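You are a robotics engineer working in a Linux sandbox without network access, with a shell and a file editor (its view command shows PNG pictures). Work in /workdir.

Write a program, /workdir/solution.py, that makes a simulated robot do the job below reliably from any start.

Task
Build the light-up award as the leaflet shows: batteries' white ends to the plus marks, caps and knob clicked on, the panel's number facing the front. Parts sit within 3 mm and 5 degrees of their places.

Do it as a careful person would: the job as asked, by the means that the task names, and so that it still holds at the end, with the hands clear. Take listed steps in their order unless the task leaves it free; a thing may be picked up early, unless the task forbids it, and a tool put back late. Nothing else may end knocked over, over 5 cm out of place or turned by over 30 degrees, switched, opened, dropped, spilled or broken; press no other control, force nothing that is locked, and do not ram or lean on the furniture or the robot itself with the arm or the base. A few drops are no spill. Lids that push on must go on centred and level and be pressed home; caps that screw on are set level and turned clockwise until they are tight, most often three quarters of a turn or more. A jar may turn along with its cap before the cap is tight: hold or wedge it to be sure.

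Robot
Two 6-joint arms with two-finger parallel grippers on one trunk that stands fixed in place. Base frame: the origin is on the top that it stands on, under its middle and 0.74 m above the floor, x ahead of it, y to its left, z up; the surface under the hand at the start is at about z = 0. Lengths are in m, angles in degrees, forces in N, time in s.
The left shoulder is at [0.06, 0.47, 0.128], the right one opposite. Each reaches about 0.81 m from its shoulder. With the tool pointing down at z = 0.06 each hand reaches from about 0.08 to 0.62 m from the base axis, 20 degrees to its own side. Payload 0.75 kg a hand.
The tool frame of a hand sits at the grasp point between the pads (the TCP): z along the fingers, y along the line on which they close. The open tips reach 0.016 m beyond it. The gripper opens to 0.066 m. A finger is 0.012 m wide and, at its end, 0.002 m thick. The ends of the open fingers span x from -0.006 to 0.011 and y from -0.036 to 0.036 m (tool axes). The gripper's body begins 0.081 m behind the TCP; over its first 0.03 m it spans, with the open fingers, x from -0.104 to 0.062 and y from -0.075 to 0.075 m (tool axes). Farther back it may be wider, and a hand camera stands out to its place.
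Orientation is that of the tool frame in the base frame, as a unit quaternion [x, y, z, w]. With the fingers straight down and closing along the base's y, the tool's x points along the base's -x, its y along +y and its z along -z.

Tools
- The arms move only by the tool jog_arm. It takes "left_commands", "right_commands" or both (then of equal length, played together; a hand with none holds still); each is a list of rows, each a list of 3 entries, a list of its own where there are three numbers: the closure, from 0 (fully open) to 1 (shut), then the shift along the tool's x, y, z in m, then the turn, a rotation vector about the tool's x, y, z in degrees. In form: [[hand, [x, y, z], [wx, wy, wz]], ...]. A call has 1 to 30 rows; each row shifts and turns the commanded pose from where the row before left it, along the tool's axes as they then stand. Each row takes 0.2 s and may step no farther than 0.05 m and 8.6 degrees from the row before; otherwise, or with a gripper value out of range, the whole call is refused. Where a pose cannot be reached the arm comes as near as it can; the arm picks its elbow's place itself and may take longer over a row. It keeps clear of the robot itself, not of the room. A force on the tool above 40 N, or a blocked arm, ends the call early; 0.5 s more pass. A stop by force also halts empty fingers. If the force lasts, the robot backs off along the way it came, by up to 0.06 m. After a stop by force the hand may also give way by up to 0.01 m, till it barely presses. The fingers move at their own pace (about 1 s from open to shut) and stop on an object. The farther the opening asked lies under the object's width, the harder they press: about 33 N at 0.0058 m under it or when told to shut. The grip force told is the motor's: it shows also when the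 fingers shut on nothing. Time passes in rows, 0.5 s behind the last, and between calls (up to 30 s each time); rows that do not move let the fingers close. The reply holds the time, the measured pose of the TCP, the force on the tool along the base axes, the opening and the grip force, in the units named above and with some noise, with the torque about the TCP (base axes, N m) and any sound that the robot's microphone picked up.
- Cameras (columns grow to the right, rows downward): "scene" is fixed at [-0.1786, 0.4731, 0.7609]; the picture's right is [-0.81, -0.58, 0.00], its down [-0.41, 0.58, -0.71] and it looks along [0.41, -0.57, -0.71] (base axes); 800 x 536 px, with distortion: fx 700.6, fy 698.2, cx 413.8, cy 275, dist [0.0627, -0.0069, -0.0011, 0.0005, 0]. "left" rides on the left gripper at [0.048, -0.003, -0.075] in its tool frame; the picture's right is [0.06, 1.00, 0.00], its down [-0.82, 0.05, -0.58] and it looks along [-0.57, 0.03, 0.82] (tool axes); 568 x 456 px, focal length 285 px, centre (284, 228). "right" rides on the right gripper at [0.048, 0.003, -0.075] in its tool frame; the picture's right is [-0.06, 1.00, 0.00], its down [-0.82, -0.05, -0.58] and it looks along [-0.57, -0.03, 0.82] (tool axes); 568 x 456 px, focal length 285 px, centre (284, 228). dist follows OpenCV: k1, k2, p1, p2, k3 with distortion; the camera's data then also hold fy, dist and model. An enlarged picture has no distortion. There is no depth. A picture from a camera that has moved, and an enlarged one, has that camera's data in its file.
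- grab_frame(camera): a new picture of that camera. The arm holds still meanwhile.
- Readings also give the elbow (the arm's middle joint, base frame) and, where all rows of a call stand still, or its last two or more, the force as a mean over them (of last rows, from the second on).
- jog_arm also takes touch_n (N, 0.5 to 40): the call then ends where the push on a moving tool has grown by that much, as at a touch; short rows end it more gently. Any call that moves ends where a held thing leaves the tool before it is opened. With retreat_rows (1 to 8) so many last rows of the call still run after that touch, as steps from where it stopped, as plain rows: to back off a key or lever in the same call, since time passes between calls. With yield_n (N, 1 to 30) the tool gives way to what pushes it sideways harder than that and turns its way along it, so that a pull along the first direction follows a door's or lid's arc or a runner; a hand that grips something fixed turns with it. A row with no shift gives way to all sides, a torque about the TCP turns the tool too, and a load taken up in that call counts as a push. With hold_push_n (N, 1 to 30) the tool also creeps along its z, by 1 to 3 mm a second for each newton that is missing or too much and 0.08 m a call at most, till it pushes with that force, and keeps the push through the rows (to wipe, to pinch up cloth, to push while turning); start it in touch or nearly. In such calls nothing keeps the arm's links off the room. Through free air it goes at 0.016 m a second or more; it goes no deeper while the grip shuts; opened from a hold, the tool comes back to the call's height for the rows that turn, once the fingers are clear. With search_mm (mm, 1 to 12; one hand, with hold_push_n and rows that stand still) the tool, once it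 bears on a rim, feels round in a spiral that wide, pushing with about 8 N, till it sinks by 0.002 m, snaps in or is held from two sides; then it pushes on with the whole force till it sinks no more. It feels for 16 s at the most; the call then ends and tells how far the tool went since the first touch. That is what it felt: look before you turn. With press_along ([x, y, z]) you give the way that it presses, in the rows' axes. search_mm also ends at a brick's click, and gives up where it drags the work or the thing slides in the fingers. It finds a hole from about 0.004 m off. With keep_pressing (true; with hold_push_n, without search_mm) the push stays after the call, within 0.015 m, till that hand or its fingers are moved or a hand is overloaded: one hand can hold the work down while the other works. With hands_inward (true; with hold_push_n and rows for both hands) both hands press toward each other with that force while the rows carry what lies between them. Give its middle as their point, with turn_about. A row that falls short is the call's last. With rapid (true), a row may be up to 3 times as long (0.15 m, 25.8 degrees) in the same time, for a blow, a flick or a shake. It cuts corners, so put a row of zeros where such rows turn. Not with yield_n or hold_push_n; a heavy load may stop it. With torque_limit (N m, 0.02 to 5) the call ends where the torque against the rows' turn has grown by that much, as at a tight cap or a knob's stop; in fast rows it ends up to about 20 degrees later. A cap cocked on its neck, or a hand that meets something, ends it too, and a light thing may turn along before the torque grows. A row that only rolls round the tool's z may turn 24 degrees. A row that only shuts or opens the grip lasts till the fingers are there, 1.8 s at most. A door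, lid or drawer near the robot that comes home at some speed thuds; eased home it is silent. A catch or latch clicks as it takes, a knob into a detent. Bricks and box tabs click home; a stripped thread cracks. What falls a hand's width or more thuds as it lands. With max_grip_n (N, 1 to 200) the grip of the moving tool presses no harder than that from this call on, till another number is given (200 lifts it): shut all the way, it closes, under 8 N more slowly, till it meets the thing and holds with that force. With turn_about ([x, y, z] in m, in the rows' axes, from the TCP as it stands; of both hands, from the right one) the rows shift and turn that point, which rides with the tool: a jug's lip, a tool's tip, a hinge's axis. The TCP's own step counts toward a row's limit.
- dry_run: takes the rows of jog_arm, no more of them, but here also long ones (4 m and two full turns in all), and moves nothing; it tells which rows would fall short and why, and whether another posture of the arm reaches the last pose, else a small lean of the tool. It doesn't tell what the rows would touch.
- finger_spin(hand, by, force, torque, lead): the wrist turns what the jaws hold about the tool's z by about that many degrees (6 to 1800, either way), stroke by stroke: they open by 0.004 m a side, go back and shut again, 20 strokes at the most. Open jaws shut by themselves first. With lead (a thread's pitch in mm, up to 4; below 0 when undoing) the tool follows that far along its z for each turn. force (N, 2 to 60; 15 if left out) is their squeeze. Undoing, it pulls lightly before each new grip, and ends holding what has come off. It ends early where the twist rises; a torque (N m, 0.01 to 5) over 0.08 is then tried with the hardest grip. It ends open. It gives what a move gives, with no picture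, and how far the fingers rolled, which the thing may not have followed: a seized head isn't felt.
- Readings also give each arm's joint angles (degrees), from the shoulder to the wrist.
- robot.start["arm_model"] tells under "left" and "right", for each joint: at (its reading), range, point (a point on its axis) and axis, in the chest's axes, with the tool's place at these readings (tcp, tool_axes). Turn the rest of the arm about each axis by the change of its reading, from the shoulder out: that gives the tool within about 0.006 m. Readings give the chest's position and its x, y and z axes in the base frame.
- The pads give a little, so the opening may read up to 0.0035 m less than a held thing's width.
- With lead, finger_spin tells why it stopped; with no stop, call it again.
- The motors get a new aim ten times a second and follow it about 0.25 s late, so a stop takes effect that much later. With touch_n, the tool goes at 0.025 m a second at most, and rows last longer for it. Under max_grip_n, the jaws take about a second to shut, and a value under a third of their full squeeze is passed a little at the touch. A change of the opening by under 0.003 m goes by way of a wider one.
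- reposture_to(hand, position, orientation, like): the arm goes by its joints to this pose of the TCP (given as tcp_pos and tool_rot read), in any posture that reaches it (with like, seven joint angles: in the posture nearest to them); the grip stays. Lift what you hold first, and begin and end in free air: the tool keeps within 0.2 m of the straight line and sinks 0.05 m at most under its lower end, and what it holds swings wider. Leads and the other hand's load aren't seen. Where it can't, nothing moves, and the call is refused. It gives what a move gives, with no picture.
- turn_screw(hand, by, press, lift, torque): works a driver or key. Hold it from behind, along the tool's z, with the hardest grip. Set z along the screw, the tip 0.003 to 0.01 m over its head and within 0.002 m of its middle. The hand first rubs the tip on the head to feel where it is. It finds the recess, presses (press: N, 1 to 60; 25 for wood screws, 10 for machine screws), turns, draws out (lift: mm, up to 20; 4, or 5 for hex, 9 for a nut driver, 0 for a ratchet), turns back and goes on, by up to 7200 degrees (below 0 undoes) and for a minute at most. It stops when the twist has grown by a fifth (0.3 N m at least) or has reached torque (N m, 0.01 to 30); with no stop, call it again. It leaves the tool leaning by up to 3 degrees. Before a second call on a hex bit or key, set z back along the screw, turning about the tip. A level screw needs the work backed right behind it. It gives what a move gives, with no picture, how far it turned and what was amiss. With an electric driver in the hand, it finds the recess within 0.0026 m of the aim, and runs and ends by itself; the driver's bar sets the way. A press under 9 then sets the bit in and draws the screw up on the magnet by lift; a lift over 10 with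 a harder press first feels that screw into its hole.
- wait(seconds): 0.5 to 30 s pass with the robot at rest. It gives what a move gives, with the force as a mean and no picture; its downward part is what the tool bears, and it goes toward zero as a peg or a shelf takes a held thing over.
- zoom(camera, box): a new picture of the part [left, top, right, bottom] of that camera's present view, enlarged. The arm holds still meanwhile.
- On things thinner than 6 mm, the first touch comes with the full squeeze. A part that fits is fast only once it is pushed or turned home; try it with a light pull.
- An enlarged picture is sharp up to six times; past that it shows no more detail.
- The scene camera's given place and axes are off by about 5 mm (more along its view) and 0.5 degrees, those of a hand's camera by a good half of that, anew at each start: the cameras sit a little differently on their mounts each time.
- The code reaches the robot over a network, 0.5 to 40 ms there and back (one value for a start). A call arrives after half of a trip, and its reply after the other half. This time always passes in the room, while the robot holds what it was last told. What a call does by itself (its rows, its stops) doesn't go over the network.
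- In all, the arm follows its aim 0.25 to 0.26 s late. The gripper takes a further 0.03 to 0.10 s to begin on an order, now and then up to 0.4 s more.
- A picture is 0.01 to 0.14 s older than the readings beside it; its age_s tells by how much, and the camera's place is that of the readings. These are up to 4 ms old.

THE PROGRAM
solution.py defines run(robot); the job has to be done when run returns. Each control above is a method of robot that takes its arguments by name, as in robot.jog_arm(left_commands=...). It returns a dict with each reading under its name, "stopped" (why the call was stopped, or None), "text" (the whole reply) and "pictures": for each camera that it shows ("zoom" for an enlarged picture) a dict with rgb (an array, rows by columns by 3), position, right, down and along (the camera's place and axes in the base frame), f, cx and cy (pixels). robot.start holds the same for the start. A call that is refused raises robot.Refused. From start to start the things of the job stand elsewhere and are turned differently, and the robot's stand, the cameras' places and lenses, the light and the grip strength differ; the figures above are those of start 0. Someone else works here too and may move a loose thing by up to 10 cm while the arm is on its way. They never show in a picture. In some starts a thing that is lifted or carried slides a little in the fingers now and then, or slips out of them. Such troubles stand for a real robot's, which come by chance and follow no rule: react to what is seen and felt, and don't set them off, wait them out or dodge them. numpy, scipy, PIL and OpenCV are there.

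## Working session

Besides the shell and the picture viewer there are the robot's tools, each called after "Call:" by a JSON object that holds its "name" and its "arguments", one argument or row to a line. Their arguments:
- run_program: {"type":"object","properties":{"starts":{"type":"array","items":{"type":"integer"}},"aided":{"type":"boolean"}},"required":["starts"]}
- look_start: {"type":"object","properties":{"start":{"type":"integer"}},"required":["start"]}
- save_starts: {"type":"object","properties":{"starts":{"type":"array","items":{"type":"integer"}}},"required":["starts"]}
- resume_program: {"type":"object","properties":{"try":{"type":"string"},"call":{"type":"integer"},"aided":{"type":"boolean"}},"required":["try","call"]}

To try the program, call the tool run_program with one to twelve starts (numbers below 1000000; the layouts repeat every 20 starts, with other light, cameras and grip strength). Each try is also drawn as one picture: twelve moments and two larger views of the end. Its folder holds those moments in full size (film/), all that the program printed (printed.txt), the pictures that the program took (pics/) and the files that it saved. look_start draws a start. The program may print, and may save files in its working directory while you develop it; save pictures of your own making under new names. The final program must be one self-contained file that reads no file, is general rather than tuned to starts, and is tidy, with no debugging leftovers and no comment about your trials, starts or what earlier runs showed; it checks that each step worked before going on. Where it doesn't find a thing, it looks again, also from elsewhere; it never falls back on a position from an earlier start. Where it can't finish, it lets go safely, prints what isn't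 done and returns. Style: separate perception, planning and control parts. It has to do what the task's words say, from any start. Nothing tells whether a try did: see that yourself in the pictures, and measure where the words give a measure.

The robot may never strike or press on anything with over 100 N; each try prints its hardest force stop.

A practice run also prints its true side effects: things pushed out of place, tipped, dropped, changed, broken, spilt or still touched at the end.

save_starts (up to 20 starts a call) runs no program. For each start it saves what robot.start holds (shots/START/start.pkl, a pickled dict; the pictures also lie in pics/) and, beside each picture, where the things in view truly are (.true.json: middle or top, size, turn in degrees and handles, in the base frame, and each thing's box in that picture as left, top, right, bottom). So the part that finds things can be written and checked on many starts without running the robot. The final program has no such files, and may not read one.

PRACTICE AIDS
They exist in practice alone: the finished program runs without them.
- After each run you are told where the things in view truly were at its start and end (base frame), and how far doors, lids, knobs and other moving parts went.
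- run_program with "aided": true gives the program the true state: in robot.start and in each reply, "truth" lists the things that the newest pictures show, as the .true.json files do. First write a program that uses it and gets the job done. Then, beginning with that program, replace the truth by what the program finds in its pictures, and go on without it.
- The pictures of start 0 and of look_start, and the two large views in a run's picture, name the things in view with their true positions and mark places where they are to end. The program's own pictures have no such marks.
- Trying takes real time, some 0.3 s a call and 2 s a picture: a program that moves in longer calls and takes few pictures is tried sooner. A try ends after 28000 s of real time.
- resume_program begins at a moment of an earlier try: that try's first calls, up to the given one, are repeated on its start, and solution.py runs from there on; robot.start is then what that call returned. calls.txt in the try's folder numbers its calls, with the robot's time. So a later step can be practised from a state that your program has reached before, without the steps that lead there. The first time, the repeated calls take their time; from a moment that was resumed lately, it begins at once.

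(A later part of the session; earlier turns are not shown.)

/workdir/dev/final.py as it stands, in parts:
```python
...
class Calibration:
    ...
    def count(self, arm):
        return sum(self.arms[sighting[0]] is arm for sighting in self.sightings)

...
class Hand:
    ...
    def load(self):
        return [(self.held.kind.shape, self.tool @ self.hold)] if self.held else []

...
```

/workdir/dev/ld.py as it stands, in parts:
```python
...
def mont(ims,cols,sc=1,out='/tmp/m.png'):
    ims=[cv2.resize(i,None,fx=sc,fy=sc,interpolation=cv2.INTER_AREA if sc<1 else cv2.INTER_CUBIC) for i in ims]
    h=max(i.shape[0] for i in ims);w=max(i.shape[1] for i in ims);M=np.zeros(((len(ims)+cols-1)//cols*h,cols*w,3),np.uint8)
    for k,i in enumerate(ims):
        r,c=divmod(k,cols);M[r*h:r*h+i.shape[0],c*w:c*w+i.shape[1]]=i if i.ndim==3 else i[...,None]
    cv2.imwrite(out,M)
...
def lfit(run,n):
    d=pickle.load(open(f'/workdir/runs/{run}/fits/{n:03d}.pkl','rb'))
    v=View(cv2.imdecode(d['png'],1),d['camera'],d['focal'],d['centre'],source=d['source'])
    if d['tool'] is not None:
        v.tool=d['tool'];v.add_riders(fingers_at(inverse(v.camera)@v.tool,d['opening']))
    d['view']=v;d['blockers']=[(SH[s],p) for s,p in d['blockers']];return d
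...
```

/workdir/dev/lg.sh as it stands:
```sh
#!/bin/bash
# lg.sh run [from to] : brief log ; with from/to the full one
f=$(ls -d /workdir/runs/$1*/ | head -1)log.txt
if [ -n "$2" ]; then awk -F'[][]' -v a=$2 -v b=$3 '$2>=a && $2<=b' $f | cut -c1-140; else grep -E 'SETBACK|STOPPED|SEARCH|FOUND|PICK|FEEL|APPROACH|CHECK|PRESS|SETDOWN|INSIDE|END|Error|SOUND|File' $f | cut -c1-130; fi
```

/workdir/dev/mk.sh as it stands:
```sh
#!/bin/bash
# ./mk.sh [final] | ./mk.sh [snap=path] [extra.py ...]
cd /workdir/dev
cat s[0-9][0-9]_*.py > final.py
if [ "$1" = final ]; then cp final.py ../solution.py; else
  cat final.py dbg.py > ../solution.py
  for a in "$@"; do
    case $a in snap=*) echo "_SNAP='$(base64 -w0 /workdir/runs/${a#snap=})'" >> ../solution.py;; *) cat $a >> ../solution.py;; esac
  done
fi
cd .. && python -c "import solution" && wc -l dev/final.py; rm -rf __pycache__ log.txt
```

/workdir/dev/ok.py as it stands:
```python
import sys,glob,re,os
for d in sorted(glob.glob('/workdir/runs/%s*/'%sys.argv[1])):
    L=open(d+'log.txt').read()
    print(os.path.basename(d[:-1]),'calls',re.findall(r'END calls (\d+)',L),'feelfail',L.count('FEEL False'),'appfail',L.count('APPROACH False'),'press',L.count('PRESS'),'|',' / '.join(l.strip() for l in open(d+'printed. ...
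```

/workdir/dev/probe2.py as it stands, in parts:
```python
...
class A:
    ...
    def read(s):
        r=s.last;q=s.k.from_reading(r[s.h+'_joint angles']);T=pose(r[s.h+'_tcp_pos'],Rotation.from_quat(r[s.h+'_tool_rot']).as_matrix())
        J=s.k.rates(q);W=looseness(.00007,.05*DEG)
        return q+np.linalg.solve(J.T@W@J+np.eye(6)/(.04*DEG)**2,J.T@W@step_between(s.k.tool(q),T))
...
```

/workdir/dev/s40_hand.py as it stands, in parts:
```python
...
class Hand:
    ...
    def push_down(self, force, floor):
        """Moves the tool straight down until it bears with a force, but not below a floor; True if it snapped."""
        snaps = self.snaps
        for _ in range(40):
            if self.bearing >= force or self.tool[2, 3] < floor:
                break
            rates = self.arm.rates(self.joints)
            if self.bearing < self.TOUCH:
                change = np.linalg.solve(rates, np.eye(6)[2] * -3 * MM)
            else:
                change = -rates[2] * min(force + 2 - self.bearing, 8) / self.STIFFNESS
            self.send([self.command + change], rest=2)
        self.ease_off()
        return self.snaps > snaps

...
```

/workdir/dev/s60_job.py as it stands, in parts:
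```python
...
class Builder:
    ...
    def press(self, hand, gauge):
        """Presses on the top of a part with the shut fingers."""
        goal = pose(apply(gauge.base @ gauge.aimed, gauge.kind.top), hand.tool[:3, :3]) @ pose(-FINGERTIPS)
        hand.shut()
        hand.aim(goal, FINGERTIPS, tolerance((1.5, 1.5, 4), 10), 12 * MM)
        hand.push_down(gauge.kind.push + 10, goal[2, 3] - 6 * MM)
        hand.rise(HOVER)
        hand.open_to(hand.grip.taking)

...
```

```bash
cd /workdir/dev && ./lg.sh 033_start164 | cut -c1-110; n=$(grep STOPPED ../runs/033_start164/log.txt | sed 's/^\[\([0-9]*\).*/\1/'); ./lg.sh 033_start164 $((n-14)) $((n+12)) | cut -c1-120
```

```text
[177] SEARCH battery
[187] FOUND battery [471.04 222.4    7.25]
[187] PICK battery left final tilt 12 cost 5.5 [471.04 222.4    7.25]
[217] FEEL True 8 [-0.05 -0.6   2.96  0.14 -0.08  0.14]
[222] SOUND snap
[227] APPROACH True left -1.4
[230] CHECK battery [ 0.55 -0.14 -0.22 -0.23  0.   -0.5 ]
[230] PICK cover right final tilt 4 cost 0.1 [ 348.69 -321.86   21.09]
[236] INSIDE LED bar [ 0.67  0.44  0.76 -0.74 -0.11 -0.05]
[236] INSIDE battery [-0.05 -0.19 -0.45 -0.41 -0.    0.21]
[236] INSIDE battery [ 0.74  0.06  0.39  1.68 -0.01 -0.6 ]
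[267] FEEL True 5 [-0.55 -0.1   4.75  0.06  0.5  -0.05]
[277] APPROACH True left -0.6
[280] CHECK cover [ 0.31  0.13 -0.48  0.34 -0.03  0.12]
[280] PICK cap right final tilt 10 cost 0.5 [ 187.78 -143.49   15.  ]
[311] FEEL True 6 [ 0.45 -0.3   2.96  0.11 -0.3   0.72]
[315] SOUND snap
[321] STOPPED stopped in row 3 (right hand): the force on the tool passed its limit at 40 N (the readings are 
[321] SOUND pop
[321] SETBACK the right arm stopped: stopped in row 3 (right hand): the force on the tool passed its limit at 
[347] FEEL False 7 [ 0.06 -0.17  0.75  0.06  0.1  -0.4 ]
[347] APPROACH False left 7.3
[367] FEEL True 6 [ 0.19 -1.07  2.52 -0.3  -0.17  2.3 ]
[376] APPROACH True left 1.0
[378] SOUND snap
[379] CHECK cap [-0.15 -0.29 -0.05 -0.59 -0.   -0.11]
[379] PICK cap right final tilt 0 cost 0.2 [ 197.42 -228.81   15.  ]
[417] FEEL True 13 [-0.18  0.06  3.74 -0.53  0.16  5.54]
[420] SOUND snap
[427] APPROACH True left -2.9
[430] CHECK cap [ 0.81  0.34 -0.77 -0.93  0.39  0.05]
[430] PICK knob right final tilt 0 cost 0.1 [ 188.79 -310.12   15.  ]
[462] FEEL True 10 [-0.31 -0.17  4.52 -0.33  0.57 -0.34]
[464] SOUND snap
[474] APPROACH True left -4.0
[477] CHECK knob [ 0.75 -0.72  1.42  0.14 -0.32  0.1 ]
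[477] PICK panel left final tilt 0 cost 0.1 [388.56 249.54  15.  ]
[520] FEEL True 7 [ 0.11 -0.73  2.6   0.06  0.22  0.1 ]
[531] APPROACH True left 0.2
[540] CHECK panel [ 0.65 -0.46  0.72  0.04  0.06 -0.01]
[549] CHECK panel [ 0.67 -0.43  0.55 -0.04  0.2  -0.02]
[553] END calls 553
[553] END cpu 22
[307]     r correct [270.2  77.2  82.3] b -3.4 w 17.5 part [17.5 82.  48.2]
[308]     r sink [270.7  76.9  78.4] b -5.0 w 17.5 part [18.1 81.6 44.4]
[309]     r correct [270.5  76.6  78. ] b -1.2 w 17.5 part [17.9 81.2 43.9]
[310]     r sink [270.6  76.5  77.9] b -1.5 w 17.5 part [18.  81.1 43.8]
[311]     r sink [270.   76.4  75.1] b -1.1 w 17.5 part [17.4 81.  41. ]
[311] FEEL True 6 [ 0.45 -0.3   2.96  0.11 -0.3   0.72]
[312]     r push_down [270.1  76.8  74.1] b -0.2 w 17.5 part [17.6 81.4 40. ]
[313]     r push_down [270.1  76.7  73.2] b -0.2 w 17.5 part [17.6 81.3 39.1]
[314]     r push_down [270.4  77.1  71.8] b 4.9 w 17.5 part [17.9 81.7 37.7]
[315] SOUND snap
[315]     r push_down [270.1  76.7  70.8] b 9.1 w 17.5 part [17.5 81.4 36.7]
[316]     r push_down [270.   76.8  70.5] b 8.4 w 17.5 part [17.5 81.4 36.4]
[317]     r push_down [270.   76.5  67.7] b 14.8 w 17.5 part [17.5 81.  33.6]
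[318]     r push_down [270.   76.5  67.6] b 16.5 w 17.5 part [17.5 81.  33.5]
[319]     r push_down [269.9  76.4  67.4] b 21.4 w 17.5 part [17.4 80.9 33.3]
[320]     r push_down [269.9  76.3  67.3] b 20.9 w 17.5 part [17.4 80.8 33.3]
[321] NEWKEY stops so far 1, the hardest at 40 N
[321] NEWKEY stopped in row 3 (right hand) the force on the tool passed its limit at 40 N (the readings are from after t
[321] STOPPED stopped in row 3 (right hand): the force on the tool passed its limit at 40 N (the readings are from after
[321] SOUND pop
[321] SETBACK the right arm stopped: stopped in row 3 (right hand): the force on the tool passed its limit at 40 N (the 
[322]     r still_holds [270.   76.1  67.8] b 1.4 w 17.5 part [17.5 80.7 33.8]
[323]     r follow [270.   76.5  98.4] b -7.3 w 17.5 part [17.2 81.1 64.3]
[324]   fit#29 cap sup 0.83 n 104 d [ 0.1  0.5  3.3  0.6 -0.3  0.1] sd [0.07 0.07 0.2 ]
[324]   hold [ 2.77  0.19 16.89] up [10.32 -0.76]
[325]   fit#30 cover sup 0.94 n 389 d [ 0.1  0.2 -0.   0.   0.  -0.1] sd [0.09 0.09 0.17]
[325]   REL [17.88 81.27 67.35] [ 0.1  0.2 -0.6]
[326]   fit#31 pin0 sup 0.00 n 0 d [ 0.  0.  0.  0. -0. -0.] sd [1.   1.   0.15]
[327]     r follow [270.7  76.2  87. ] b -0.9 w 17.5 part [17.9 81.  56.2]
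[328]     r correct [270.5  76.   79.9] b -1.3 w 17.5 part [17.8 80.9 49.2]
[329]     r correct [271.7  78.2  85.9] b -1.0 w 17.5 part [19.1 83.4 55.2]
[330]     r correct [270.8  75.9  84. ] b -2.1 w 17.5 part [18.1 80.9 53.3]
[330]   aimed [0.19 0.95 0.69 0.05 0.01 0.19]
[331]     r sink [270.8  75.7  82.9] b -2.6 w 17.5 part [18.2 80.7 52.2]
[332]     r sink [270.8  75.7  82.8] b -2.9 w 17.5 part [18.2 80.7 52.1]
[333]     r sink [270.6  74.8  83.1] b -6.1 w 17.5 part [18.  79.8 52.3]
```

```bash
cd /workdir/dev && python - <<'EOF'
import pickle,numpy as np,glob,re
np.set_printoptions(precision=1,suppress=True)
H=pickle.load(open('../runs/033_start164/hist.pkl','rb'))
for h in H:
    if 314<=h[0]<=321: print(h[0],h[2],h[5],'%.1f'%h[6])
# bearing and raw force just before/at snaps
import collections
S=collections.defaultdict(list)
for d in sorted(glob.glob('../runs/02[4-6]_*')+glob.glob('../runs/032_*')):
    H={h[0]:h for h in pickle.load(open(d+'/hist.pkl','rb'))}
    for l in open(d+'/log.txt'):
        if 'INSTALL' in l: k=l.split()[2]
        if 'SOUND snap' in l:
            n=int(l[1:l.index(']')])
            if n in H and n-1 in H: S[k].append((H[n-1][6],H[n][6],np.linalg.norm(H[n][5])))
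    S['raw'].append((max(np.linalg.norm(h[5]) for h in H.values()),)*3)
for k,v in S.items(): v=np.array(v);print(k,len(v),'before',np.percentile(v[:,0],[10,50,90,100]),'at',np.percentile(v[:,1],[10,50,90,100]),'raw',np.percentile(v[:,2],[50,90,100]))
EOF
```

```text
314 push_down [ 0.6 -0.3  7.8] 4.9
315 push_down [ 1.9  3.1 11.6] 9.1
316 push_down [-1.9 -4.3 11.7] 8.4
317 push_down [ 3.9  8.7 16.8] 14.8
318 push_down [ 1.7  5.2 18.9] 16.5
319 push_down [ 3.7  9.7 23.2] 21.4
320 push_down [ 2.9  9.8 22.7] 20.9
battery 69 before [3.2 4.4 5.1 5.5] at [ 3.4  5.5  9.6 12.6] raw [ 9.7 12.5 15.8]
cap 64 before [ 1.3  4.8  8.3 11. ] at [ 6.9 10.  13.3 15.4] raw [13.4 17.1 19.1]
knob 32 before [-1.1 -0.2  1.2  2.1] at [ 0.7  4.9  9.1 12.1] raw [ 9.5 13.  16.5]
raw 35 before [17.7 19.2 21.6 22.9] at [17.7 19.2 21.6 22.9] raw [19.2 21.6 22.9]
```

```bash
cd /workdir/dev && python - <<'EOF'
def sub(f,a,b,n=1):
    s=open(f).read();assert s.count(a)==n,(f,a,s.count(a));open(f,'w').write(s.replace(a,b))
sub('s40_hand.py','''        for _ in range(40):
            if self.bearing >= force or''','''        for _ in range(40):
            if self.snaps > snaps:
                force = min(force, 2 * self.TOUCH)
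            if self.bearing >= force or''')
sub('s40_hand.py','''"""Moves the tool straight down until it bears with a force, but not below a floor; True if it snapped."""''',
 '''"""Moves the tool straight down, though not below a floor, until it bears with a force, or with a light one once
        something has snapped. True if something has."""''')
sub('s12_kinds.py','push=22','push=18',2)
sub('s60_job.py','gauge.kind.push + 10','gauge.kind.push + 6')
EOF
awk 'length>120{print FILENAME": "FNR}' s??_*.py; ./mk.sh
```

```text
2322 dev/final.py
```

Call:
{"name": "run_program", "arguments": {
  "starts": [172,173,174,175,176,177,178,179,180,181,182,183]
}}

```text
start 172: the program ran to its end; ended at 854 s after 501 calls; force stops 0; side effects: none; picture: runs/034_start172/film.png
truly, at the start (base frame, m): led bar middle [0.143, 0.256, 0.007], turned -96.0 degrees; slotted cover middle [0.39, -0.235, 0.032], turned 53.0 degrees; engraved panel middle [0.442, 0.35, 0.082], turned -90.0 degrees; teal battery middle [0.432, 0.122, 0.022], turned -21.0 degrees; teal battery middle [0.396, 0.061, 0.022], turned -149.0 degrees; dome cap middle [0.242, -0.08, 0.022], turned -90.0 degrees; dome cap middle [0.242, -0.14, 0.022], turned -90.0 degrees; dimmer knob middle [0.23, -0.229, 0.023], turned 6.0 degrees; light base middle [0.307, 0.1, 0.038], turned -90.0 degrees; light kit board middle [0.327, 0.1, 0.019], turned -90.0 degrees
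truly, at the end (base frame, m): led bar middle [0.325, 0.101, 0.029], turned 90.0 degrees; slotted cover middle [0.307, 0.1, 0.054], turned -90.0 degrees; engraved panel middle [0.324, 0.099, 0.104], turned -90.0 degrees; dome cap middle [0.325, 0.182, 0.058], turned 32.0 degrees; dome cap middle [0.325, 0.02, 0.058], turned 125.0 degrees; dimmer knob middle [0.279, 0.02, 0.06], turned -130.0 degrees
The award is built.

start 173: the program ran to its end; ended at 773 s after 439 calls; force stops 0; side effects: none; picture: runs/034_start173/film.png
truly, at the start (base frame, m): led bar middle [0.311, 0.394, 0.023], turned -130.0 degrees; slotted cover middle [0.335, -0.15, 0.033], turned -79.0 degrees; engraved panel middle [0.442, 0.35, 0.082], turned -90.0 degrees; teal battery middle [0.345, 0.273, 0.022], turned 72.0 degrees; teal battery middle [0.168, 0.201, 0.022], turned -139.0 degrees; dome cap middle [0.228, -0.065, 0.022], turned -124.0 degrees; dome cap middle [0.242, -0.14, 0.022], turned -90.0 degrees; dimmer knob middle [0.228, -0.219, 0.023], turned -148.0 degrees; light base middle [0.307, 0.1, 0.038], turned -90.0 degrees; light kit board middle [0.327, 0.1, 0.019], turned -90.0 degrees
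truly, at the end (base frame, m): led bar middle [0.326, 0.1, 0.029], turned -90.0 degrees; slotted cover middle [0.309, 0.1, 0.054], turned -90.0 degrees; engraved panel middle [0.327, 0.099, 0.104], turned -90.0 degrees; dome cap middle [0.326, 0.182, 0.058], turned 22.0 degrees; dome cap middle [0.326, 0.02, 0.058], turned 123.0 degrees; dimmer knob middle [0.28, 0.02, 0.06], turned 4.0 degrees
The award is built.

start 174: the program ran to its end; ended at 757 s after 478 calls; force stops 0; side effects: none; picture: runs/034_start174/film.png
truly, at the start (base frame, m): led bar middle [0.408, 0.196, 0.023], turned -103.0 degrees; slotted cover middle [0.42, -0.326, 0.032], turned 12.0 degrees; engraved panel middle [0.492, 0.15, 0.082], turned -90.0 degrees; teal battery middle [0.464, 0.031, 0.022], turned -142.0 degrees; teal battery middle [0.509, -0.138, 0.022], turned -89.0 degrees; dome cap middle [0.282, -0.234, 0.022], turned -54.0 degrees; dome cap middle [0.292, -0.34, 0.022], turned -90.0 degrees; dimmer knob middle [0.292, -0.41, 0.023], turned -90.0 degrees; light base middle [0.357, -0.1, 0.038], turned -90.0 degrees; light kit board middle [0.377, -0.1, 0.019], turned -90.0 degrees; light-up award leaflet middle [0.659, -0.129, 0.133], turned -89.0 degrees
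truly, at the end (base frame, m): led bar middle [0.375, -0.1, 0.029], turned 90.0 degrees; slotted cover middle [0.357, -0.101, 0.054], turned -90.0 degrees; engraved panel middle [0.375, -0.102, 0.104], turned -90.0 degrees; teal battery middle [0.339, -0.073, 0.032], turned -90.0 degrees; dome cap middle [0.374, -0.019, 0.058], turned 163.0 degrees; dome cap middle [0.375, -0.181, 0.058], turned 177.0 degrees; dimmer knob middle [0.329, -0.181, 0.06], turned -61.0 degrees
While fitting the LED bar, it is not down in its seat.
The award is built.

start 175: the program ran to its end; ended at 710 s after 424 calls; force stops 0; side effects: none; picture: runs/034_start175/film.png
truly, at the start (base frame, m): led bar middle [0.355, 0.099, 0.023], turned 108.0 degrees; slotted cover middle [0.333, -0.173, 0.033], turned 170.0 degrees; engraved panel middle [0.392, 0.25, 0.082], turned -90.0 degrees; teal battery middle [0.436, 0.15, 0.022], turned -76.0 degrees; teal battery middle [0.261, 0.232, 0.022], turned -132.0 degrees; dome cap middle [0.196, -0.209, 0.022], turned -141.0 degrees; dome cap middle [0.197, -0.257, 0.022], turned 81.0 degrees; dimmer knob middle [0.202, -0.321, 0.023], turned 96.0 degrees; light base middle [0.257, 0.0, 0.038], turned -90.0 degrees; light kit board middle [0.277, 0.0, 0.019], turned -90.0 degrees; light-up award leaflet middle [0.573, 0.081, 0.133], turned -92.0 degrees
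truly, at the end (base frame, m): led bar middle [0.275, 0.002, 0.029], turned 90.0 degrees; slotted cover middle [0.258, 0.0, 0.054], turned -90.0 degrees; engraved panel middle [0.276, -0.001, 0.104], turned -90.0 degrees; teal battery middle [0.239, -0.027, 0.032], turned -90.0 degrees; teal battery middle [0.239, 0.028, 0.032], turned -90.0 degrees; dome cap middle [0.275, 0.082, 0.058], turned -4.0 degrees; dome cap middle [0.275, -0.08, 0.058], turned 143.0 degrees; dimmer knob middle [0.229, -0.08, 0.06], turned 112.0 degrees
The award is built.

start 176: the program ran to its end; ended at 736 s after 441 calls; force stops 0; side effects: none; picture: runs/034_start176/film.png
truly, at the start (base frame, m): led bar middle [0.446, -0.083, 0.023], turned -103.0 degrees; slotted cover middle [0.378, -0.44, 0.032], turned -106.0 degrees; engraved panel middle [0.442, 0.15, 0.082], turned -90.0 degrees; teal battery middle [0.366, 0.233, 0.022], turned 176.0 degrees; teal battery middle [0.405, -0.193, 0.022], turned 0.0 degrees; dome cap middle [0.233, -0.216, 0.022], turned -92.0 degrees; dome cap middle [0.23, -0.35, 0.022], turned -166.0 degrees; dimmer knob middle [0.242, -0.41, 0.023], turned -90.0 degrees; light base middle [0.307, -0.1, 0.038], turned -90.0 degrees; light kit board middle [0.327, -0.1, 0.019], turned -90.0 degrees; light-up award leaflet middle [0.622, -0.081, 0.133], turned -91.0 degrees
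truly, at the end (base frame, m): led bar middle [0.325, -0.1, 0.029], turned -90.0 degrees; slotted cover middle [0.308, -0.099, 0.054], turned -90.0 degrees; engraved panel middle [0.326, -0.1, 0.104], turned -90.0 degrees; teal battery middle [0.289, -0.071, 0.032], turned -90.0 degrees; dome cap middle [0.325, -0.018, 0.058], turned 135.0 degrees; dome cap middle [0.325, -0.18, 0.058], turned -119.0 degrees; dimmer knob middle [0.279, -0.18, 0.06], turned -60.0 degrees
The award is built.

start 177: the program ran to its end; ended at 789 s after 467 calls; force stops 0; side effects: none; picture: runs/034_start177/film.png
truly, at the start (base frame, m): led bar middle [0.426, 0.295, 0.023], turned 82.0 degrees; slotted cover middle [0.307, -0.208, 0.034], turned 87.0 degrees; engraved panel middle [0.392, 0.25, 0.082], turned -90.0 degrees; teal battery middle [0.434, 0.188, 0.022], turned -172.0 degrees; teal battery middle [0.403, 0.01, 0.022], turned -37.0 degrees; dome cap middle [0.2, -0.131, 0.022], turned 84.0 degrees; dome cap middle [0.192, -0.24, 0.022], turned -90.0 degrees; dimmer knob middle [0.192, -0.31, 0.023], turned -90.0 degrees; light base middle [0.257, 0.0, 0.038], turned -90.0 degrees; light kit board middle [0.277, 0.0, 0.019], turned -90.0 degrees; light-up award leaflet middle [0.572, 0.0, 0.133], turned -90.0 degrees
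truly, at the end (base frame, m): led bar middle [0.276, 0.001, 0.029], turned 90.0 degrees; slotted cover middle [0.257, 0.001, 0.054], turned -90.0 degrees; engraved panel middle [0.275, 0.001, 0.104], turned -90.0 degrees; teal battery middle [0.239, 0.028, 0.032], turned -90.0 degrees; dome cap middle [0.275, 0.082, 0.058], turned -88.0 degrees; dome cap middle [0.275, -0.08, 0.058], turned -43.0 degrees; dimmer knob middle [0.229, -0.08, 0.06], turned -77.0 degrees
The award is built.

start 178: the program ran to its end; ended at 701 s after 421 calls; force stops 0; side effects: none; picture: runs/034_start178/film.png
truly, at the start (base frame, m): led bar middle [0.504, -0.104, 0.023], turned -54.0 degrees; slotted cover middle [0.432, -0.345, 0.034], turned -90.0 degrees; engraved panel middle [0.492, 0.15, 0.082], turned -90.0 degrees; teal battery middle [0.518, 0.05, 0.022], turned -151.0 degrees; teal battery middle [0.364, 0.217, 0.022], turned 122.0 degrees; dome cap middle [0.311, -0.25, 0.022], turned 93.0 degrees; dome cap middle [0.292, -0.34, 0.022], turned -90.0 degrees; dimmer knob middle [0.293, -0.383, 0.023], turned 40.0 degrees; light base middle [0.357, -0.1, 0.038], turned -90.0 degrees; light kit board middle [0.377, -0.1, 0.019], turned -90.0 degrees; light-up award leaflet middle [0.672, -0.077, 0.133], turned -89.0 degrees
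truly, at the end (base frame, m): led bar middle [0.375, -0.1, 0.029], turned -90.0 degrees; slotted cover middle [0.357, -0.102, 0.054], turned -90.0 degrees; engraved panel middle [0.375, -0.103, 0.104], turned -90.0 degrees; teal battery middle [0.339, -0.073, 0.032], turned -90.0 degrees; dome cap middle [0.375, -0.02, 0.058], turned -40.0 degrees; dome cap middle [0.375, -0.182, 0.058], turned -41.0 degrees; dimmer knob middle [0.329, -0.182, 0.06], turned 72.0 degrees
The award is built.

start 179: the program ran to its end; ended at 754 s after 440 calls; force stops 0; side effects: none; picture: runs/034_start179/film.png
truly, at the start (base frame, m): led bar middle [0.364, -0.024, 0.023], turned -56.0 degrees; slotted cover middle [0.334, -0.344, 0.031], turned -178.0 degrees; engraved panel middle [0.392, 0.25, 0.082], turned -90.0 degrees; teal battery middle [0.174, -0.089, 0.022], turned -78.0 degrees; teal battery middle [0.162, 0.163, 0.022], turned 41.0 degrees; dome cap middle [0.189, -0.159, 0.022], turned -81.0 degrees; dome cap middle [0.178, -0.209, 0.022], turned 75.0 degrees; dimmer knob middle [0.183, -0.287, 0.023], turned -147.0 degrees; light base middle [0.257, 0.0, 0.038], turned -90.0 degrees; light kit board middle [0.277, 0.0, 0.019], turned -90.0 degrees; light-up award leaflet middle [0.571, 0.038, 0.133], turned -90.0 degrees
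truly, at the end (base frame, m): led bar middle [0.275, 0.0, 0.029], turned -90.0 degrees; slotted cover middle [0.256, 0.001, 0.054], turned -90.0 degrees; engraved panel middle [0.274, 0.0, 0.104], turned -90.0 degrees; teal battery middle [0.239, 0.027, 0.032], turned -90.0 degrees; dome cap middle [0.275, 0.081, 0.058], turned 175.0 degrees; dome cap middle [0.274, -0.081, 0.058], turned 121.0 degrees; dimmer knob middle [0.228, -0.081, 0.06], turned 167.0 degrees
The award is built.

start 180: the program ran to its end; ended at 812 s after 498 calls; force stops 0; side effects: none; picture: runs/034_start180/film.png
truly, at the start (base frame, m): led bar middle [0.349, -0.019, 0.023], turned -111.0 degrees; slotted cover middle [0.308, -0.314, 0.033], turned 93.0 degrees; engraved panel middle [0.392, 0.25, 0.082], turned -90.0 degrees; teal battery middle [0.351, 0.218, 0.022], turned -109.0 degrees; teal battery middle [0.253, 0.266, 0.022], turned 111.0 degrees; dome cap middle [0.199, -0.165, 0.022], turned 152.0 degrees; dome cap middle [0.192, -0.24, 0.022], turned -90.0 degrees; dimmer knob middle [0.206, -0.292, 0.023], turned -56.0 degrees; light base middle [0.257, 0.0, 0.038], turned -90.0 degrees; light kit board middle [0.277, 0.0, 0.019], turned -90.0 degrees; light-up award leaflet middle [0.569, -0.022, 0.133], turned -92.0 degrees
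truly, at the end (base frame, m): led bar middle [0.276, -0.001, 0.029], turned -90.0 degrees; slotted cover middle [0.258, 0.0, 0.054], turned -90.0 degrees; engraved panel middle [0.276, 0.0, 0.104], turned -90.0 degrees; teal battery middle [0.24, 0.027, 0.032], turned -90.0 degrees; dome cap middle [0.276, 0.08, 0.058], turned 2.0 degrees; dome cap middle [0.276, -0.082, 0.058], turned -48.0 degrees; dimmer knob middle [0.23, -0.082, 0.06], turned -39.0 degrees
The award is built.

start 181: the program ran to its end; ended at 762 s after 500 calls; force stops 0; side effects: none; picture: runs/034_start181/film.png
truly, at the start (base frame, m): led bar middle [0.284, 0.208, 0.023], turned -130.0 degrees; slotted cover middle [0.433, -0.433, 0.032], turned -142.0 degrees; engraved panel middle [0.492, 0.15, 0.082], turned -90.0 degrees; teal battery middle [0.185, 0.113, 0.007], turned -52.0 degrees; teal battery middle [0.18, -0.191, 0.007], turned 64.0 degrees; dome cap middle [0.278, -0.276, 0.022], turned 111.0 degrees; dome cap middle [0.292, -0.34, 0.022], turned -90.0 degrees; dimmer knob middle [0.292, -0.41, 0.023], turned -90.0 degrees; light base middle [0.357, -0.1, 0.038], turned -90.0 degrees; light kit board middle [0.377, -0.1, 0.019], turned -90.0 degrees; light-up award leaflet middle [0.664, -0.113, 0.133], turned -90.0 degrees
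truly, at the end (base frame, m): led bar middle [0.375, -0.101, 0.029], turned 90.0 degrees; slotted cover middle [0.358, -0.101, 0.054], turned -91.0 degrees; engraved panel middle [0.376, -0.102, 0.104], turned -90.0 degrees; teal battery middle [0.34, -0.073, 0.032], turned -90.0 degrees; dome cap middle [0.376, -0.019, 0.058], turned -26.0 degrees; dome cap middle [0.375, -0.181, 0.058], turned -42.0 degrees; dimmer knob middle [0.329, -0.181, 0.06], turned -60.0 degrees
The award is built.

start 182: the program ran to its end; ended at 1857 s after 1218 calls; force stops 0; side effects: none; picture: runs/034_start182/film.png
truly, at the start (base frame, m): led bar middle [0.298, 0.159, 0.023], turned -42.0 degrees; slotted cover middle [0.329, -0.319, 0.033], turned -147.0 degrees; engraved panel middle [0.392, 0.25, 0.082], turned -90.0 degrees; teal battery middle [0.405, 0.126, 0.022], turned 28.0 degrees; teal battery middle [0.145, -0.113, 0.022], turned 164.0 degrees; dome cap middle [0.192, -0.18, 0.022], turned -90.0 degrees; dome cap middle [0.191, -0.256, 0.022], turned 91.0 degrees; dimmer knob middle [0.192, -0.31, 0.023], turned -90.0 degrees; light base middle [0.257, 0.0, 0.038], turned -90.0 degrees; light kit board middle [0.277, 0.0, 0.019], turned -90.0 degrees; light-up award leaflet middle [0.558, 0.019, 0.133], turned -91.0 degrees
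truly, at the end (base frame, m): led bar middle [0.275, -0.001, 0.029], turned -90.0 degrees; slotted cover middle [0.257, -0.001, 0.054], turned -90.0 degrees; engraved panel middle [0.392, 0.25, 0.082], turned -90.0 degrees; dome cap middle [0.206, -0.203, 0.022], turned 139.0 degrees; dome cap middle [0.275, 0.08, 0.058], turned -17.0 degrees; dimmer knob middle [0.192, -0.31, 0.023], turned -90.0 degrees
While fitting the battery, it is no longer where it was seen.
While fitting the cap, the right arm stopped: stopped in row 9 (right hand): the held thing left the tool; the commanded pose is now the measured one.
While fitting the cap, the right arm finds no free way.
While fitting the cap, it has slid too far in the fingers.
While fitting the cap, no hand can get at it.
While fitting the cap, it has slid too far in the fingers.
While fitting the cap, it is no longer where it was seen.
While fitting the cap, it has slid too far in the fingers.
While fitting the cap, the fingers did not get it.
While fitting the cap, it does not go in.
While fitting the cap, it has slid too far in the fingers.
While fitting the cap, it does not lie quite where it was seen.
While fitting the cap, it has slid too far in the fingers.
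While fitting the cap, it does not go in.
Giving up: fitting the cap did not work.
Not built in: cap, knob, panel.

start 183: the program ran to its end; ended at 618 s after 319 calls; force stops 0; side effects: none; picture: runs/034_start183/film.png
truly, at the start (base frame, m): led bar middle [0.365, 0.065, 0.023], turned 83.0 degrees; slotted cover middle [0.338, -0.319, 0.033], turned 30.0 degrees; engraved panel middle [0.392, 0.25, 0.082], turned -90.0 degrees; teal battery middle [0.134, -0.048, 0.022], turned -6.0 degrees; teal battery middle [0.175, 0.259, 0.022], turned 68.0 degrees; dome cap middle [0.174, -0.09, 0.022], turned 68.0 degrees; dome cap middle [0.192, -0.24, 0.022], turned -90.0 degrees; dimmer knob middle [0.192, -0.31, 0.023], turned -90.0 degrees; light base middle [0.257, 0.0, 0.038], turned -90.0 degrees; light kit board middle [0.277, 0.0, 0.019], turned -90.0 degrees; light-up award leaflet middle [0.558, 0.0, 0.133], turned -90.0 degrees
truly, at the end (base frame, m): led bar middle [0.276, -0.002, 0.029], turned 90.0 degrees; slotted cover middle [0.338, -0.319, 0.033], turned 30.0 degrees; engraved panel middle [0.392, 0.25, 0.082], turned -90.0 degrees; teal battery middle [0.24, -0.028, 0.033], turned -90.0 degrees; teal battery middle [0.24, 0.027, 0.032], turned -90.0 degrees; dome cap middle [0.174, -0.09, 0.022], turned 68.0 degrees; dome cap middle [0.192, -0.24, 0.022], turned -90.0 degrees; dimmer knob middle [0.192, -0.31, 0.023], turned -90.0 degrees
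While fitting the LED bar, it is no longer where it was seen.
While fitting the cover, no hand can get at it.
While fitting the cover, no hand can get at it.
While fitting the cover, no hand can get at it.
While fitting the cover, no hand can get at it.
While fitting the cover, no hand can get at it.
While fitting the cover, no hand can get at it.
While fitting the cover, no hand can get at it.
While fitting the cover, no hand can get at it.
While fitting the cover, no hand can get at it.
While fitting the cover, no hand can get at it.
Giving up: fitting the cover did not work.
Not built in: cover, cap, cap, knob, panel.
```

```bash
cd /workdir/dev && python ok.py 034 | cut -c1-62; ./lg.sh 034_start183 | tail -34 | head -12; grep -E '\] (at|cal) ' ../runs/034_start183/log.txt; ./lg.sh 034_start182 | grep -A70 'CHECK cover' | cut -c1-120
```

```text
034_start172 calls ['501'] feelfail 0 appfail 0 press 0 | The 
034_start173 calls ['439'] feelfail 0 appfail 0 press 0 | The 
034_start174 calls ['478'] feelfail 0 appfail 0 press 0 | Whil
034_start175 calls ['424'] feelfail 0 appfail 0 press 0 | The 
034_start176 calls ['441'] feelfail 0 appfail 0 press 0 | The 
034_start177 calls ['467'] feelfail 0 appfail 1 press 0 | The 
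034_start178 calls ['421'] feelfail 0 appfail 0 press 0 | The 
034_start179 calls ['440'] feelfail 0 appfail 0 press 0 | The 
034_start180 calls ['498'] feelfail 0 appfail 0 press 0 | The 
034_start181 calls ['500'] feelfail 0 appfail 2 press 0 | The 
034_start182 calls ['1218'] feelfail 17 appfail 17 press 0 | W
034_start183 calls ['319'] feelfail 0 appfail 0 press 0 | Whil
[215] SOUND snap
[216] APPROACH True left -0.2
[219] CHECK battery [ 0.23  0.26  1.18 -2.5   0.   -0.02]
[219] SETBACK no hand can get at it
[219] SEARCH cover
[233] FOUND cover [ 339.76 -319.92   21.63]
[233] SETBACK no hand can get at it
[233] SEARCH cover
[244] FOUND cover [ 340.6  -320.01   22.36]
[244] SETBACK no hand can get at it
[244] SEARCH cover
[254] FOUND cover [ 340.89 -319.95   21.16]
[41] cal 3 rms 0.76 [253.94  -4.49  15.  ]
[47] cal 5 rms 0.79 [256.69   1.52  15.  ]
[60] cal 10 rms 0.78 [256.62   1.19  15.  ]
[68] cal 12 rms 0.94 [260.68  -0.89  15.  ]
[84] cal 17 rms 0.96 [261.54  -2.1   15.  ]
[84] at leaflet [465.  -3.   0.]
[84] at LED bar [369.  63.  15.]
[84] at battery [139. -51.  22.]
[84] at battery [177. 256.  22.]
[84] at cover [ 340. -320.   22.]
[84] at cap [178. -93.  15.]
[84] at cap [ 196. -242.   15.]
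[84] at knob [ 195. -312.   15.]
[84] at panel [ 360. -284.   15.]
[273] CHECK cover [ 0.26  0.39 -0.42  0.25  0.25  0.07]
[273] SEARCH cap
[312] FOUND cap [ 192.5  -183.24   15.  ]
[312] PICK cap right final tilt 10 cost 0.6 [ 192.5  -183.24   15.  ]
[323] STOPPED stopped in row 9 (right hand): the held thing left the tool; the commanded pose is now the measured one
[323] SETBACK the right arm stopped: stopped in row 9 (right hand): the held thing left the tool; the commanded pose is 
[325] SEARCH cap
[337] FOUND cap [ 202.39 -198.49   15.  ]
[337] PICK cap right final tilt 10 cost 0.6 [ 202.39 -198.49   15.  ]
[351] SETBACK the right arm finds no free way
[352] SETDOWN
[361] PICK cap right final tilt 5 cost 2.1 [ 200.7  -197.45   19.17]
[448] FEEL False 50 [  0.23   0.02  -4.98  10.43  -4.26 -30.66]
[448] APPROACH False left 13.0
[449] SETBACK it has slid too far in the fingers
[450] SETDOWN
[461] PICK cap right final tilt 10 cost 3.6 [ 189.88 -257.35   15.  ]
[489] FEEL True 2 [-0.09  0.12  3.56  0.13 -0.11  0.05]
[493] SOUND snap
[494] APPROACH True left 0.3
[497] CHECK cap [ 0.1   0.25 -0.69 -0.06 -0.56 -0.13]
[497] SETBACK no hand can get at it
[497] SEARCH cap
[510] FOUND cap [ 199.97 -195.88   15.  ]
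[510] PICK cap right final tilt 0 cost 0.2 [ 199.97 -195.88   15.  ]
[537] FEEL False 2 [-0.71 -0.82 -9.42  1.5   1.33 -0.19]
[537] APPROACH False left 17.4
[538] SETBACK it has slid too far in the fingers
[539] SETDOWN
[548] PICK cap right final tilt 12 cost 0.2 [ 200.2  -196.13   23.92]
[551] SETBACK it is no longer where it was seen
[551] SEARCH cap
[561] FOUND cap [ 202.4  -196.76   15.  ]
[561] PICK cap right final tilt 0 cost 1.7 [ 202.4  -196.76   15.  ]
[586] FEEL False 1 [  0.03   0.63 -11.51   3.09   1.03  -1.27]
[586] APPROACH False left 19.5
[587] SETBACK it has slid too far in the fingers
[588] SETDOWN
[597] PICK cap right final tilt 7 cost 3.1 [ 201.27 -196.34   28.09]
[607] SETBACK the fingers did not get it
[607] SEARCH cap
[618] FOUND cap [ 205.74 -195.15   15.  ]
[618] PICK cap left final tilt 35 cost 3.5 [ 205.74 -195.15   15.  ]
[669] FEEL False 17 [-0.27  1.13  1.8   0.25 -0.53 -0.47]
[669] APPROACH False left 6.2
[704] FEEL False 17 [-0.86  3.39  1.97  0.2   0.05  0.07]
[704] APPROACH False left 6.0
[741] FEEL False 22 [ 0.35  1.08  1.6  -0.36 -0.25  0.78]
[741] APPROACH False left 6.4
[768] FEEL False 17 [-0.42  1.88  2.01  0.32  0.09  0.05]
[768] APPROACH False left 6.0
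[804] FEEL False 22 [ 0.11  1.26  1.78 -0.2  -0.13  0.37]
[804] APPROACH False left 6.2
[831] FEEL False 16 [0.13 0.51 1.85 0.04 0.44 0.85]
[831] APPROACH False left 6.1
[832] SETBACK it does not go in
[833] SETDOWN
[843] PICK cap right final tilt 1 cost 5.0 [ 206.95 -201.42   13.08]
[873] FEEL False 0 [ -0.77   3.05 -13.33   6.99   3.89  -0.32]
[873] APPROACH False left 21.3
[874] SETBACK it has slid too far in the fingers
[875] SETDOWN
[884] PICK cap left final tilt 30 cost 4.5 [ 206.93 -199.62   26.94]
[890] SETBACK it does not lie quite where it was seen
[890] PICK cap left final tilt 32 cost 5.0 [ 204.78 -194.75   18.7 ]
[935] FEEL False 18 [-0.51  1.58  1.54  0.51 -0.11  0.11]
[935] APPROACH False left 6.5
[936] SETBACK it has slid too far in the fingers
[937] SETDOWN
[946] PICK cap left final tilt 38 cost 5.4 [ 206.92 -205.92   14.04]
[991] FEEL False 20 [-1.53  3.07  1.55  0.54 -0.13 -1.38]
```

```bash
cd /workdir/dev && ./lg.sh 034_start182 312 362 | cut -c1-125; grep -E '\] (at|cal) ' ../runs/034_start182/log.txt | tail -10;  grep -E 'fit#.* cap' ../runs/034_start182/log.txt | head -30 | cut -c1-100
```

```text
[312] FOUND cap [ 192.5  -183.24   15.  ]
[312] PICK cap right final tilt 10 cost 0.6 [ 192.5  -183.24   15.  ]
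[313]     r open_to [ 157.3 -163.9  306.2] b -5.9 w 32.9
[314]     r follow [ 193.6 -183.3   74.8] b -2.2 w 32.9
[315]   fit#44 cap sup 0.95 n 123 d [-0.4  3.  -0.1 -0.4  0.1  0.7] sd [0.04 0.1  0.19]
[316]     r follow [ 191.9 -180.    54.8] b -2.0 w 32.9
[317]     r follow [ 192.2 -179.9   39.6] b -2.2 w 32.9
[317]   aimed [ 0.05  0.88 -0.53  0.71 -0.31  0.17]
[318]     r sink [ 191.7 -180.7   37.1] b -3.0 w 32.9
[319]     r sink [ 191.4 -181.1   35.6] b -4.3 w 32.9
[320]     r shut [ 191.  -181.5   35.5] b -5.4 w 17.9
[321]     r follow [ 191.8 -182.7   60.7] b -9.9 w 17.9 part [ -63.9 -182.1   25.1]
[322]   fit#45 cap sup 0.93 n 82 d [-0.3  0.3 -0.1  1.3  0.1  0. ] sd [0.06 0.14 0.18]
[322]   hold [ 4.61 -0.28 20.22] up [-10.2    1.31]
[323] NEWKEY stopped in row 9 (right hand) the held thing left the tool; the commanded pose is now the measured one
[323] STOPPED stopped in row 9 (right hand): the held thing left the tool; the commanded pose is now the measured one
[323] SETBACK the right arm stopped: stopped in row 9 (right hand): the held thing left the tool; the commanded pose is now t
[324]     r still_holds [ 208.1 -149.3   93. ] b -3.8 w 0.0 part [ -47.7 -149.3   57.3]
[325]     r open_to [ 208.6 -149.1   92.9] b -4.1 w 32.9
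[325] INSTALL cap [18. 81. 36.] cpu 34
[325] SEARCH cap
[326]     r follow [ 209.5 -150.1  128.5] b -8.9 w 32.9
[327]     r open_to [ 209.  -149.5  129.1] b -7.8 w 66.0
[329]     r follow [ 243.6 -143.5  222.9] b -6.3 w 66.0
[331]     r follow [ 259.5 -109.6  210. ] b -6.2 w 66.0
[334]     r follow [ 129.4 -213.   226.3] b -5.3 w 66.0
[336]     r follow [ 250.9 -142.9  241.3] b -6.6 w 66.0
[337] FOUND cap [ 202.39 -198.49   15.  ]
[337] PICK cap right final tilt 10 cost 0.6 [ 202.39 -198.49   15.  ]
[338]     r open_to [ 251.7 -142.3  241.2] b -6.1 w 32.9
[340]     r follow [ 201.9 -196.7   76.9] b -4.9 w 32.9
[341]   fit#46 cap sup 0.58 n 125 d [-0.3  0.1  4.4 -0.2  0.3  1.3] sd [0.06 0.13 0.29]
[342]     r follow [ 201.  -197.8   59.3] b -1.8 w 32.9
[343]     r follow [ 200.8 -197.1   43.4] b -2.0 w 32.9
[343]   aimed [ 1.41 -0.46  0.23  0.23 -0.39 -0.05]
[344]     r sink [ 200.6 -197.6   42.6] b -3.2 w 32.9
[345]     r sink [ 200.1 -198.3   39.8] b -4.2 w 32.9
[346]     r shut [ 200.3 -198.6   39.7] b -2.3 w 17.7
[347]     r follow [ 200.7 -199.7   65.9] b -10.6 w 17.7 part [ -54.3 -198.9   30.6]
[348]   fit#47 cap sup 0.67 n 83 d [-0.7  0.2 -2.9  0.1 -8.9  0.1] sd [0.08 0.24 0.22]
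[349]   fit#48 cap sup 0.74 n 95 d [-0.9  0.1 -0.2  0.1 13.9 -0.2] sd [0.07 0.1  0.24]
[349]   hold [ 4.6  -0.08 20.04] up [3.47 0.19]
[351]     r follow [ 266.8 -471.4  281.1] b -13.1 w 17.5 part [   7.5 -469.7  246. ]
[351] SETBACK the right arm finds no free way
[352]     r still_holds [ 266.7 -471.4  281.3] b -12.7 w 17.5 part [   7.5 -469.8  246.3]
[352] SETDOWN
[354]     r follow [ 201.  -198.9   63.4] b -2.7 w 17.5 part [ -55.  -198.    27.9]
[355]     r follow [ 199.9 -198.3   44.8] b -2.5 w 17.5 part [ -56.1 -197.3    9.2]
[355]   aimed [ 1.34  1.12  0.92  0.87 -0.53  0.09]
[356]     r push_down [ 199.9 -198.3   42.3] b -2.1 w 17.5 part [ -56.1 -197.4    6.8]
[357]     r push_down [ 199.9 -197.9   39.8] b -0.0 w 17.5 part [ -56.1 -196.9    4.3]
[358]     r push_down [ 199.8 -197.6   39.6] b 8.5 w 17.5 part [ -56.2 -196.6    4.1]
[359]     r ease_off [ 199.9 -197.4   39.7] b 2.6 w 17.5 part [ -56.1 -196.4    4.2]
[360]     r open_to [ 200.3 -197.2   39.5] b -2.8 w 27.4
[361]     r follow [ 207.5 -197.5   79.3] b -10.1 w 27.4
[361] INSTALL cap [18. 81. 36.] cpu 35
[361] PICK cap right final tilt 5 cost 2.1 [ 200.7  -197.45   19.17]
[362]     r open_to [ 208.1 -197.6   79.8] b -9.4 w 33.4
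[87] cal 17 rms 0.88 [258.22  -1.5   15.  ]
[87] at leaflet [463.  17.   0.]
[87] at LED bar [303. 157.  15.]
[87] at battery [407. 123.  22.]
[87] at battery [ 146. -115.   22.]
[87] at cover [ 327. -320.   22.]
[87] at cap [ 190. -257.   15.]
[87] at cap None
[87] at knob [ 190. -311.   15.]
[87] at panel [397. 248.  15.]
[315]   fit#44 cap sup 0.95 n 123 d [-0.4  3.  -0.1 -0.4  0.1  0.7] sd [0.04 0.1  0.19]
[322]   fit#45 cap sup 0.93 n 82 d [-0.3  0.3 -0.1  1.3  0.1  0. ] sd [0.06 0.14 0.18]
[341]   fit#46 cap sup 0.58 n 125 d [-0.3  0.1  4.4 -0.2  0.3  1.3] sd [0.06 0.13 0.29]
[348]   fit#47 cap sup 0.67 n 83 d [-0.7  0.2 -2.9  0.1 -8.9  0.1] sd [0.08 0.24 0.22]
[349]   fit#48 cap sup 0.74 n 95 d [-0.9  0.1 -0.2  0.1 13.9 -0.2] sd [0.07 0.1  0.24]
[365]   fit#49 cap sup 0.63 n 121 d [-1.  -0.6 -1.2  0.7 -1.   2.1] sd [0.08 0.2  0.4 ]
[373]   fit#50 cap sup 0.63 n 77 d [ 0.4 -0.3 -1.2 -0.1  0.3  0.1] sd [0.12 0.21 0.26]
[374]   fit#51 cap sup 0.66 n 114 d [ -0.7   0.    5.8  -4.9 -23.3   1.4] sd [0.08 0.08 0.24]
[377]   fit#52 cap sup 0.76 n 76 d [ 0.  -0.1 -0.1 -1.5  0.3 -0. ] sd [0.11 0.22 0.25]
[378]   fit#53 cap sup 0.77 n 75 d [-0.2 -0.4  0.2 -3.5  0.8 -0. ] sd [0.11 0.19 0.2 ]
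[382]   fit#56 cap sup 0.74 n 76 d [-0.  -0.1  0.  -0.8  0.2 -0. ] sd [0.11 0.23 0.24]
[383]   fit#57 cap sup 0.72 n 76 d [-0.  -0.2  0.1 -1.2  0.2 -0. ] sd [0.1  0.19 0.2 ]
[387]   fit#60 cap sup 0.71 n 76 d [-0.1 -0.2  0.2 -0.8 -0.2 -0. ] sd [0.12 0.23 0.24]
[388]   fit#61 cap sup 0.69 n 76 d [-0.1 -0.1  0.2  0.3 -0.1 -0. ] sd [0.11 0.18 0.19]
[397]   fit#64 cap sup 0.68 n 76 d [ 0.1  0.1 -0.1 -0.  -0.2 -0. ] sd [0.11 0.24 0.25]
[398]   fit#65 cap sup 0.76 n 82 d [  1.7   6.7  -6.6 -16.1   4.2   0.3] sd [0.09 0.36 0.2 ]
[464]   fit#66 cap sup 0.94 n 126 d [ 0.5  0.9 -0.5 -0.4  0.2  1.6] sd [0.04 0.1  0.2 ]
[472]   fit#67 cap sup 0.99 n 78 d [ 0.   0.2  0.   0.6 -0.1 -0. ] sd [0.07 0.15 0.18]
[475]   fit#68 cap sup 0.90 n 78 d [-0.  -0.1  0.   0.  -0.   0. ] sd [0.07 0.15 0.18]
[487]   fit#71 cap sup 0.90 n 78 d [-0. -0.  0. -0.  0.  0.] sd [0.07 0.16 0.18]
[497]   fit#73 cap sup 0.90 n 125 d [ 0.2  0.2 -0.7 -0.1 -0.6 -0.1] sd [0.11 0.29 0.54]
[497]   fit#74 cap sup 0.90 n 125 d [ 0.1  0.1 -8.3  0.  -0.6 -0.1] sd [0.11 0.29 0.54]
[513]   fit#75 cap sup 0.64 n 130 d [ 0.6 -0.7  4.8 -0.5  0.6  0.3] sd [0.08 0.09 0.27]
[520]   fit#76 cap sup 0.64 n 89 d [ 0.1 -0.  -0.3  2.5 -1.7 -0. ] sd [0.07 0.12 0.39]
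[521]   fit#77 cap sup 0.82 n 104 d [-0.4 -0.8  3.3 11.3 -5.5  0. ] sd [0.05 0.05 0.26]
[523]   fit#78 cap sup 0.67 n 105 d [-0.9  0.1 -0.1  1.4 -0.1  0.1] sd [0.11 0.11 0.32]
[524]   fit#79 cap sup 0.68 n 104 d [-0.9  0.4  0.4  3.1  0.6  0.1] sd [0.11 0.13 0.28]
[534]   fit#82 cap sup 0.68 n 96 d [ 0.4 -0.5  1.  -1.6 -1.2 -0.1] sd [0.13 0.18 0.33]
[535]   fit#83 cap sup 0.66 n 106 d [ 0.5 -1.5  2.9 -3.7 -0.6 -0.1] sd [0.11 0.19 0.32]
[551]   fit#84 cap sup 0.54 n 130 d [-0.3 -1.   1.3 -0.7 -2.3 -5.6] sd [0.07 0.1  0.4 ]
```

```bash
cd /workdir/dev && python - <<'EOF'
exec(open('ld.py').read())
ims=[]
for n in (44,45,46,48,75,76):
    d=lfit('034_start182',n);ims.append(cv2.resize(d['view'].rgb[...,::-1],(426,342)))
mont(ims,3)
EOF
```

```text
(no output)
```

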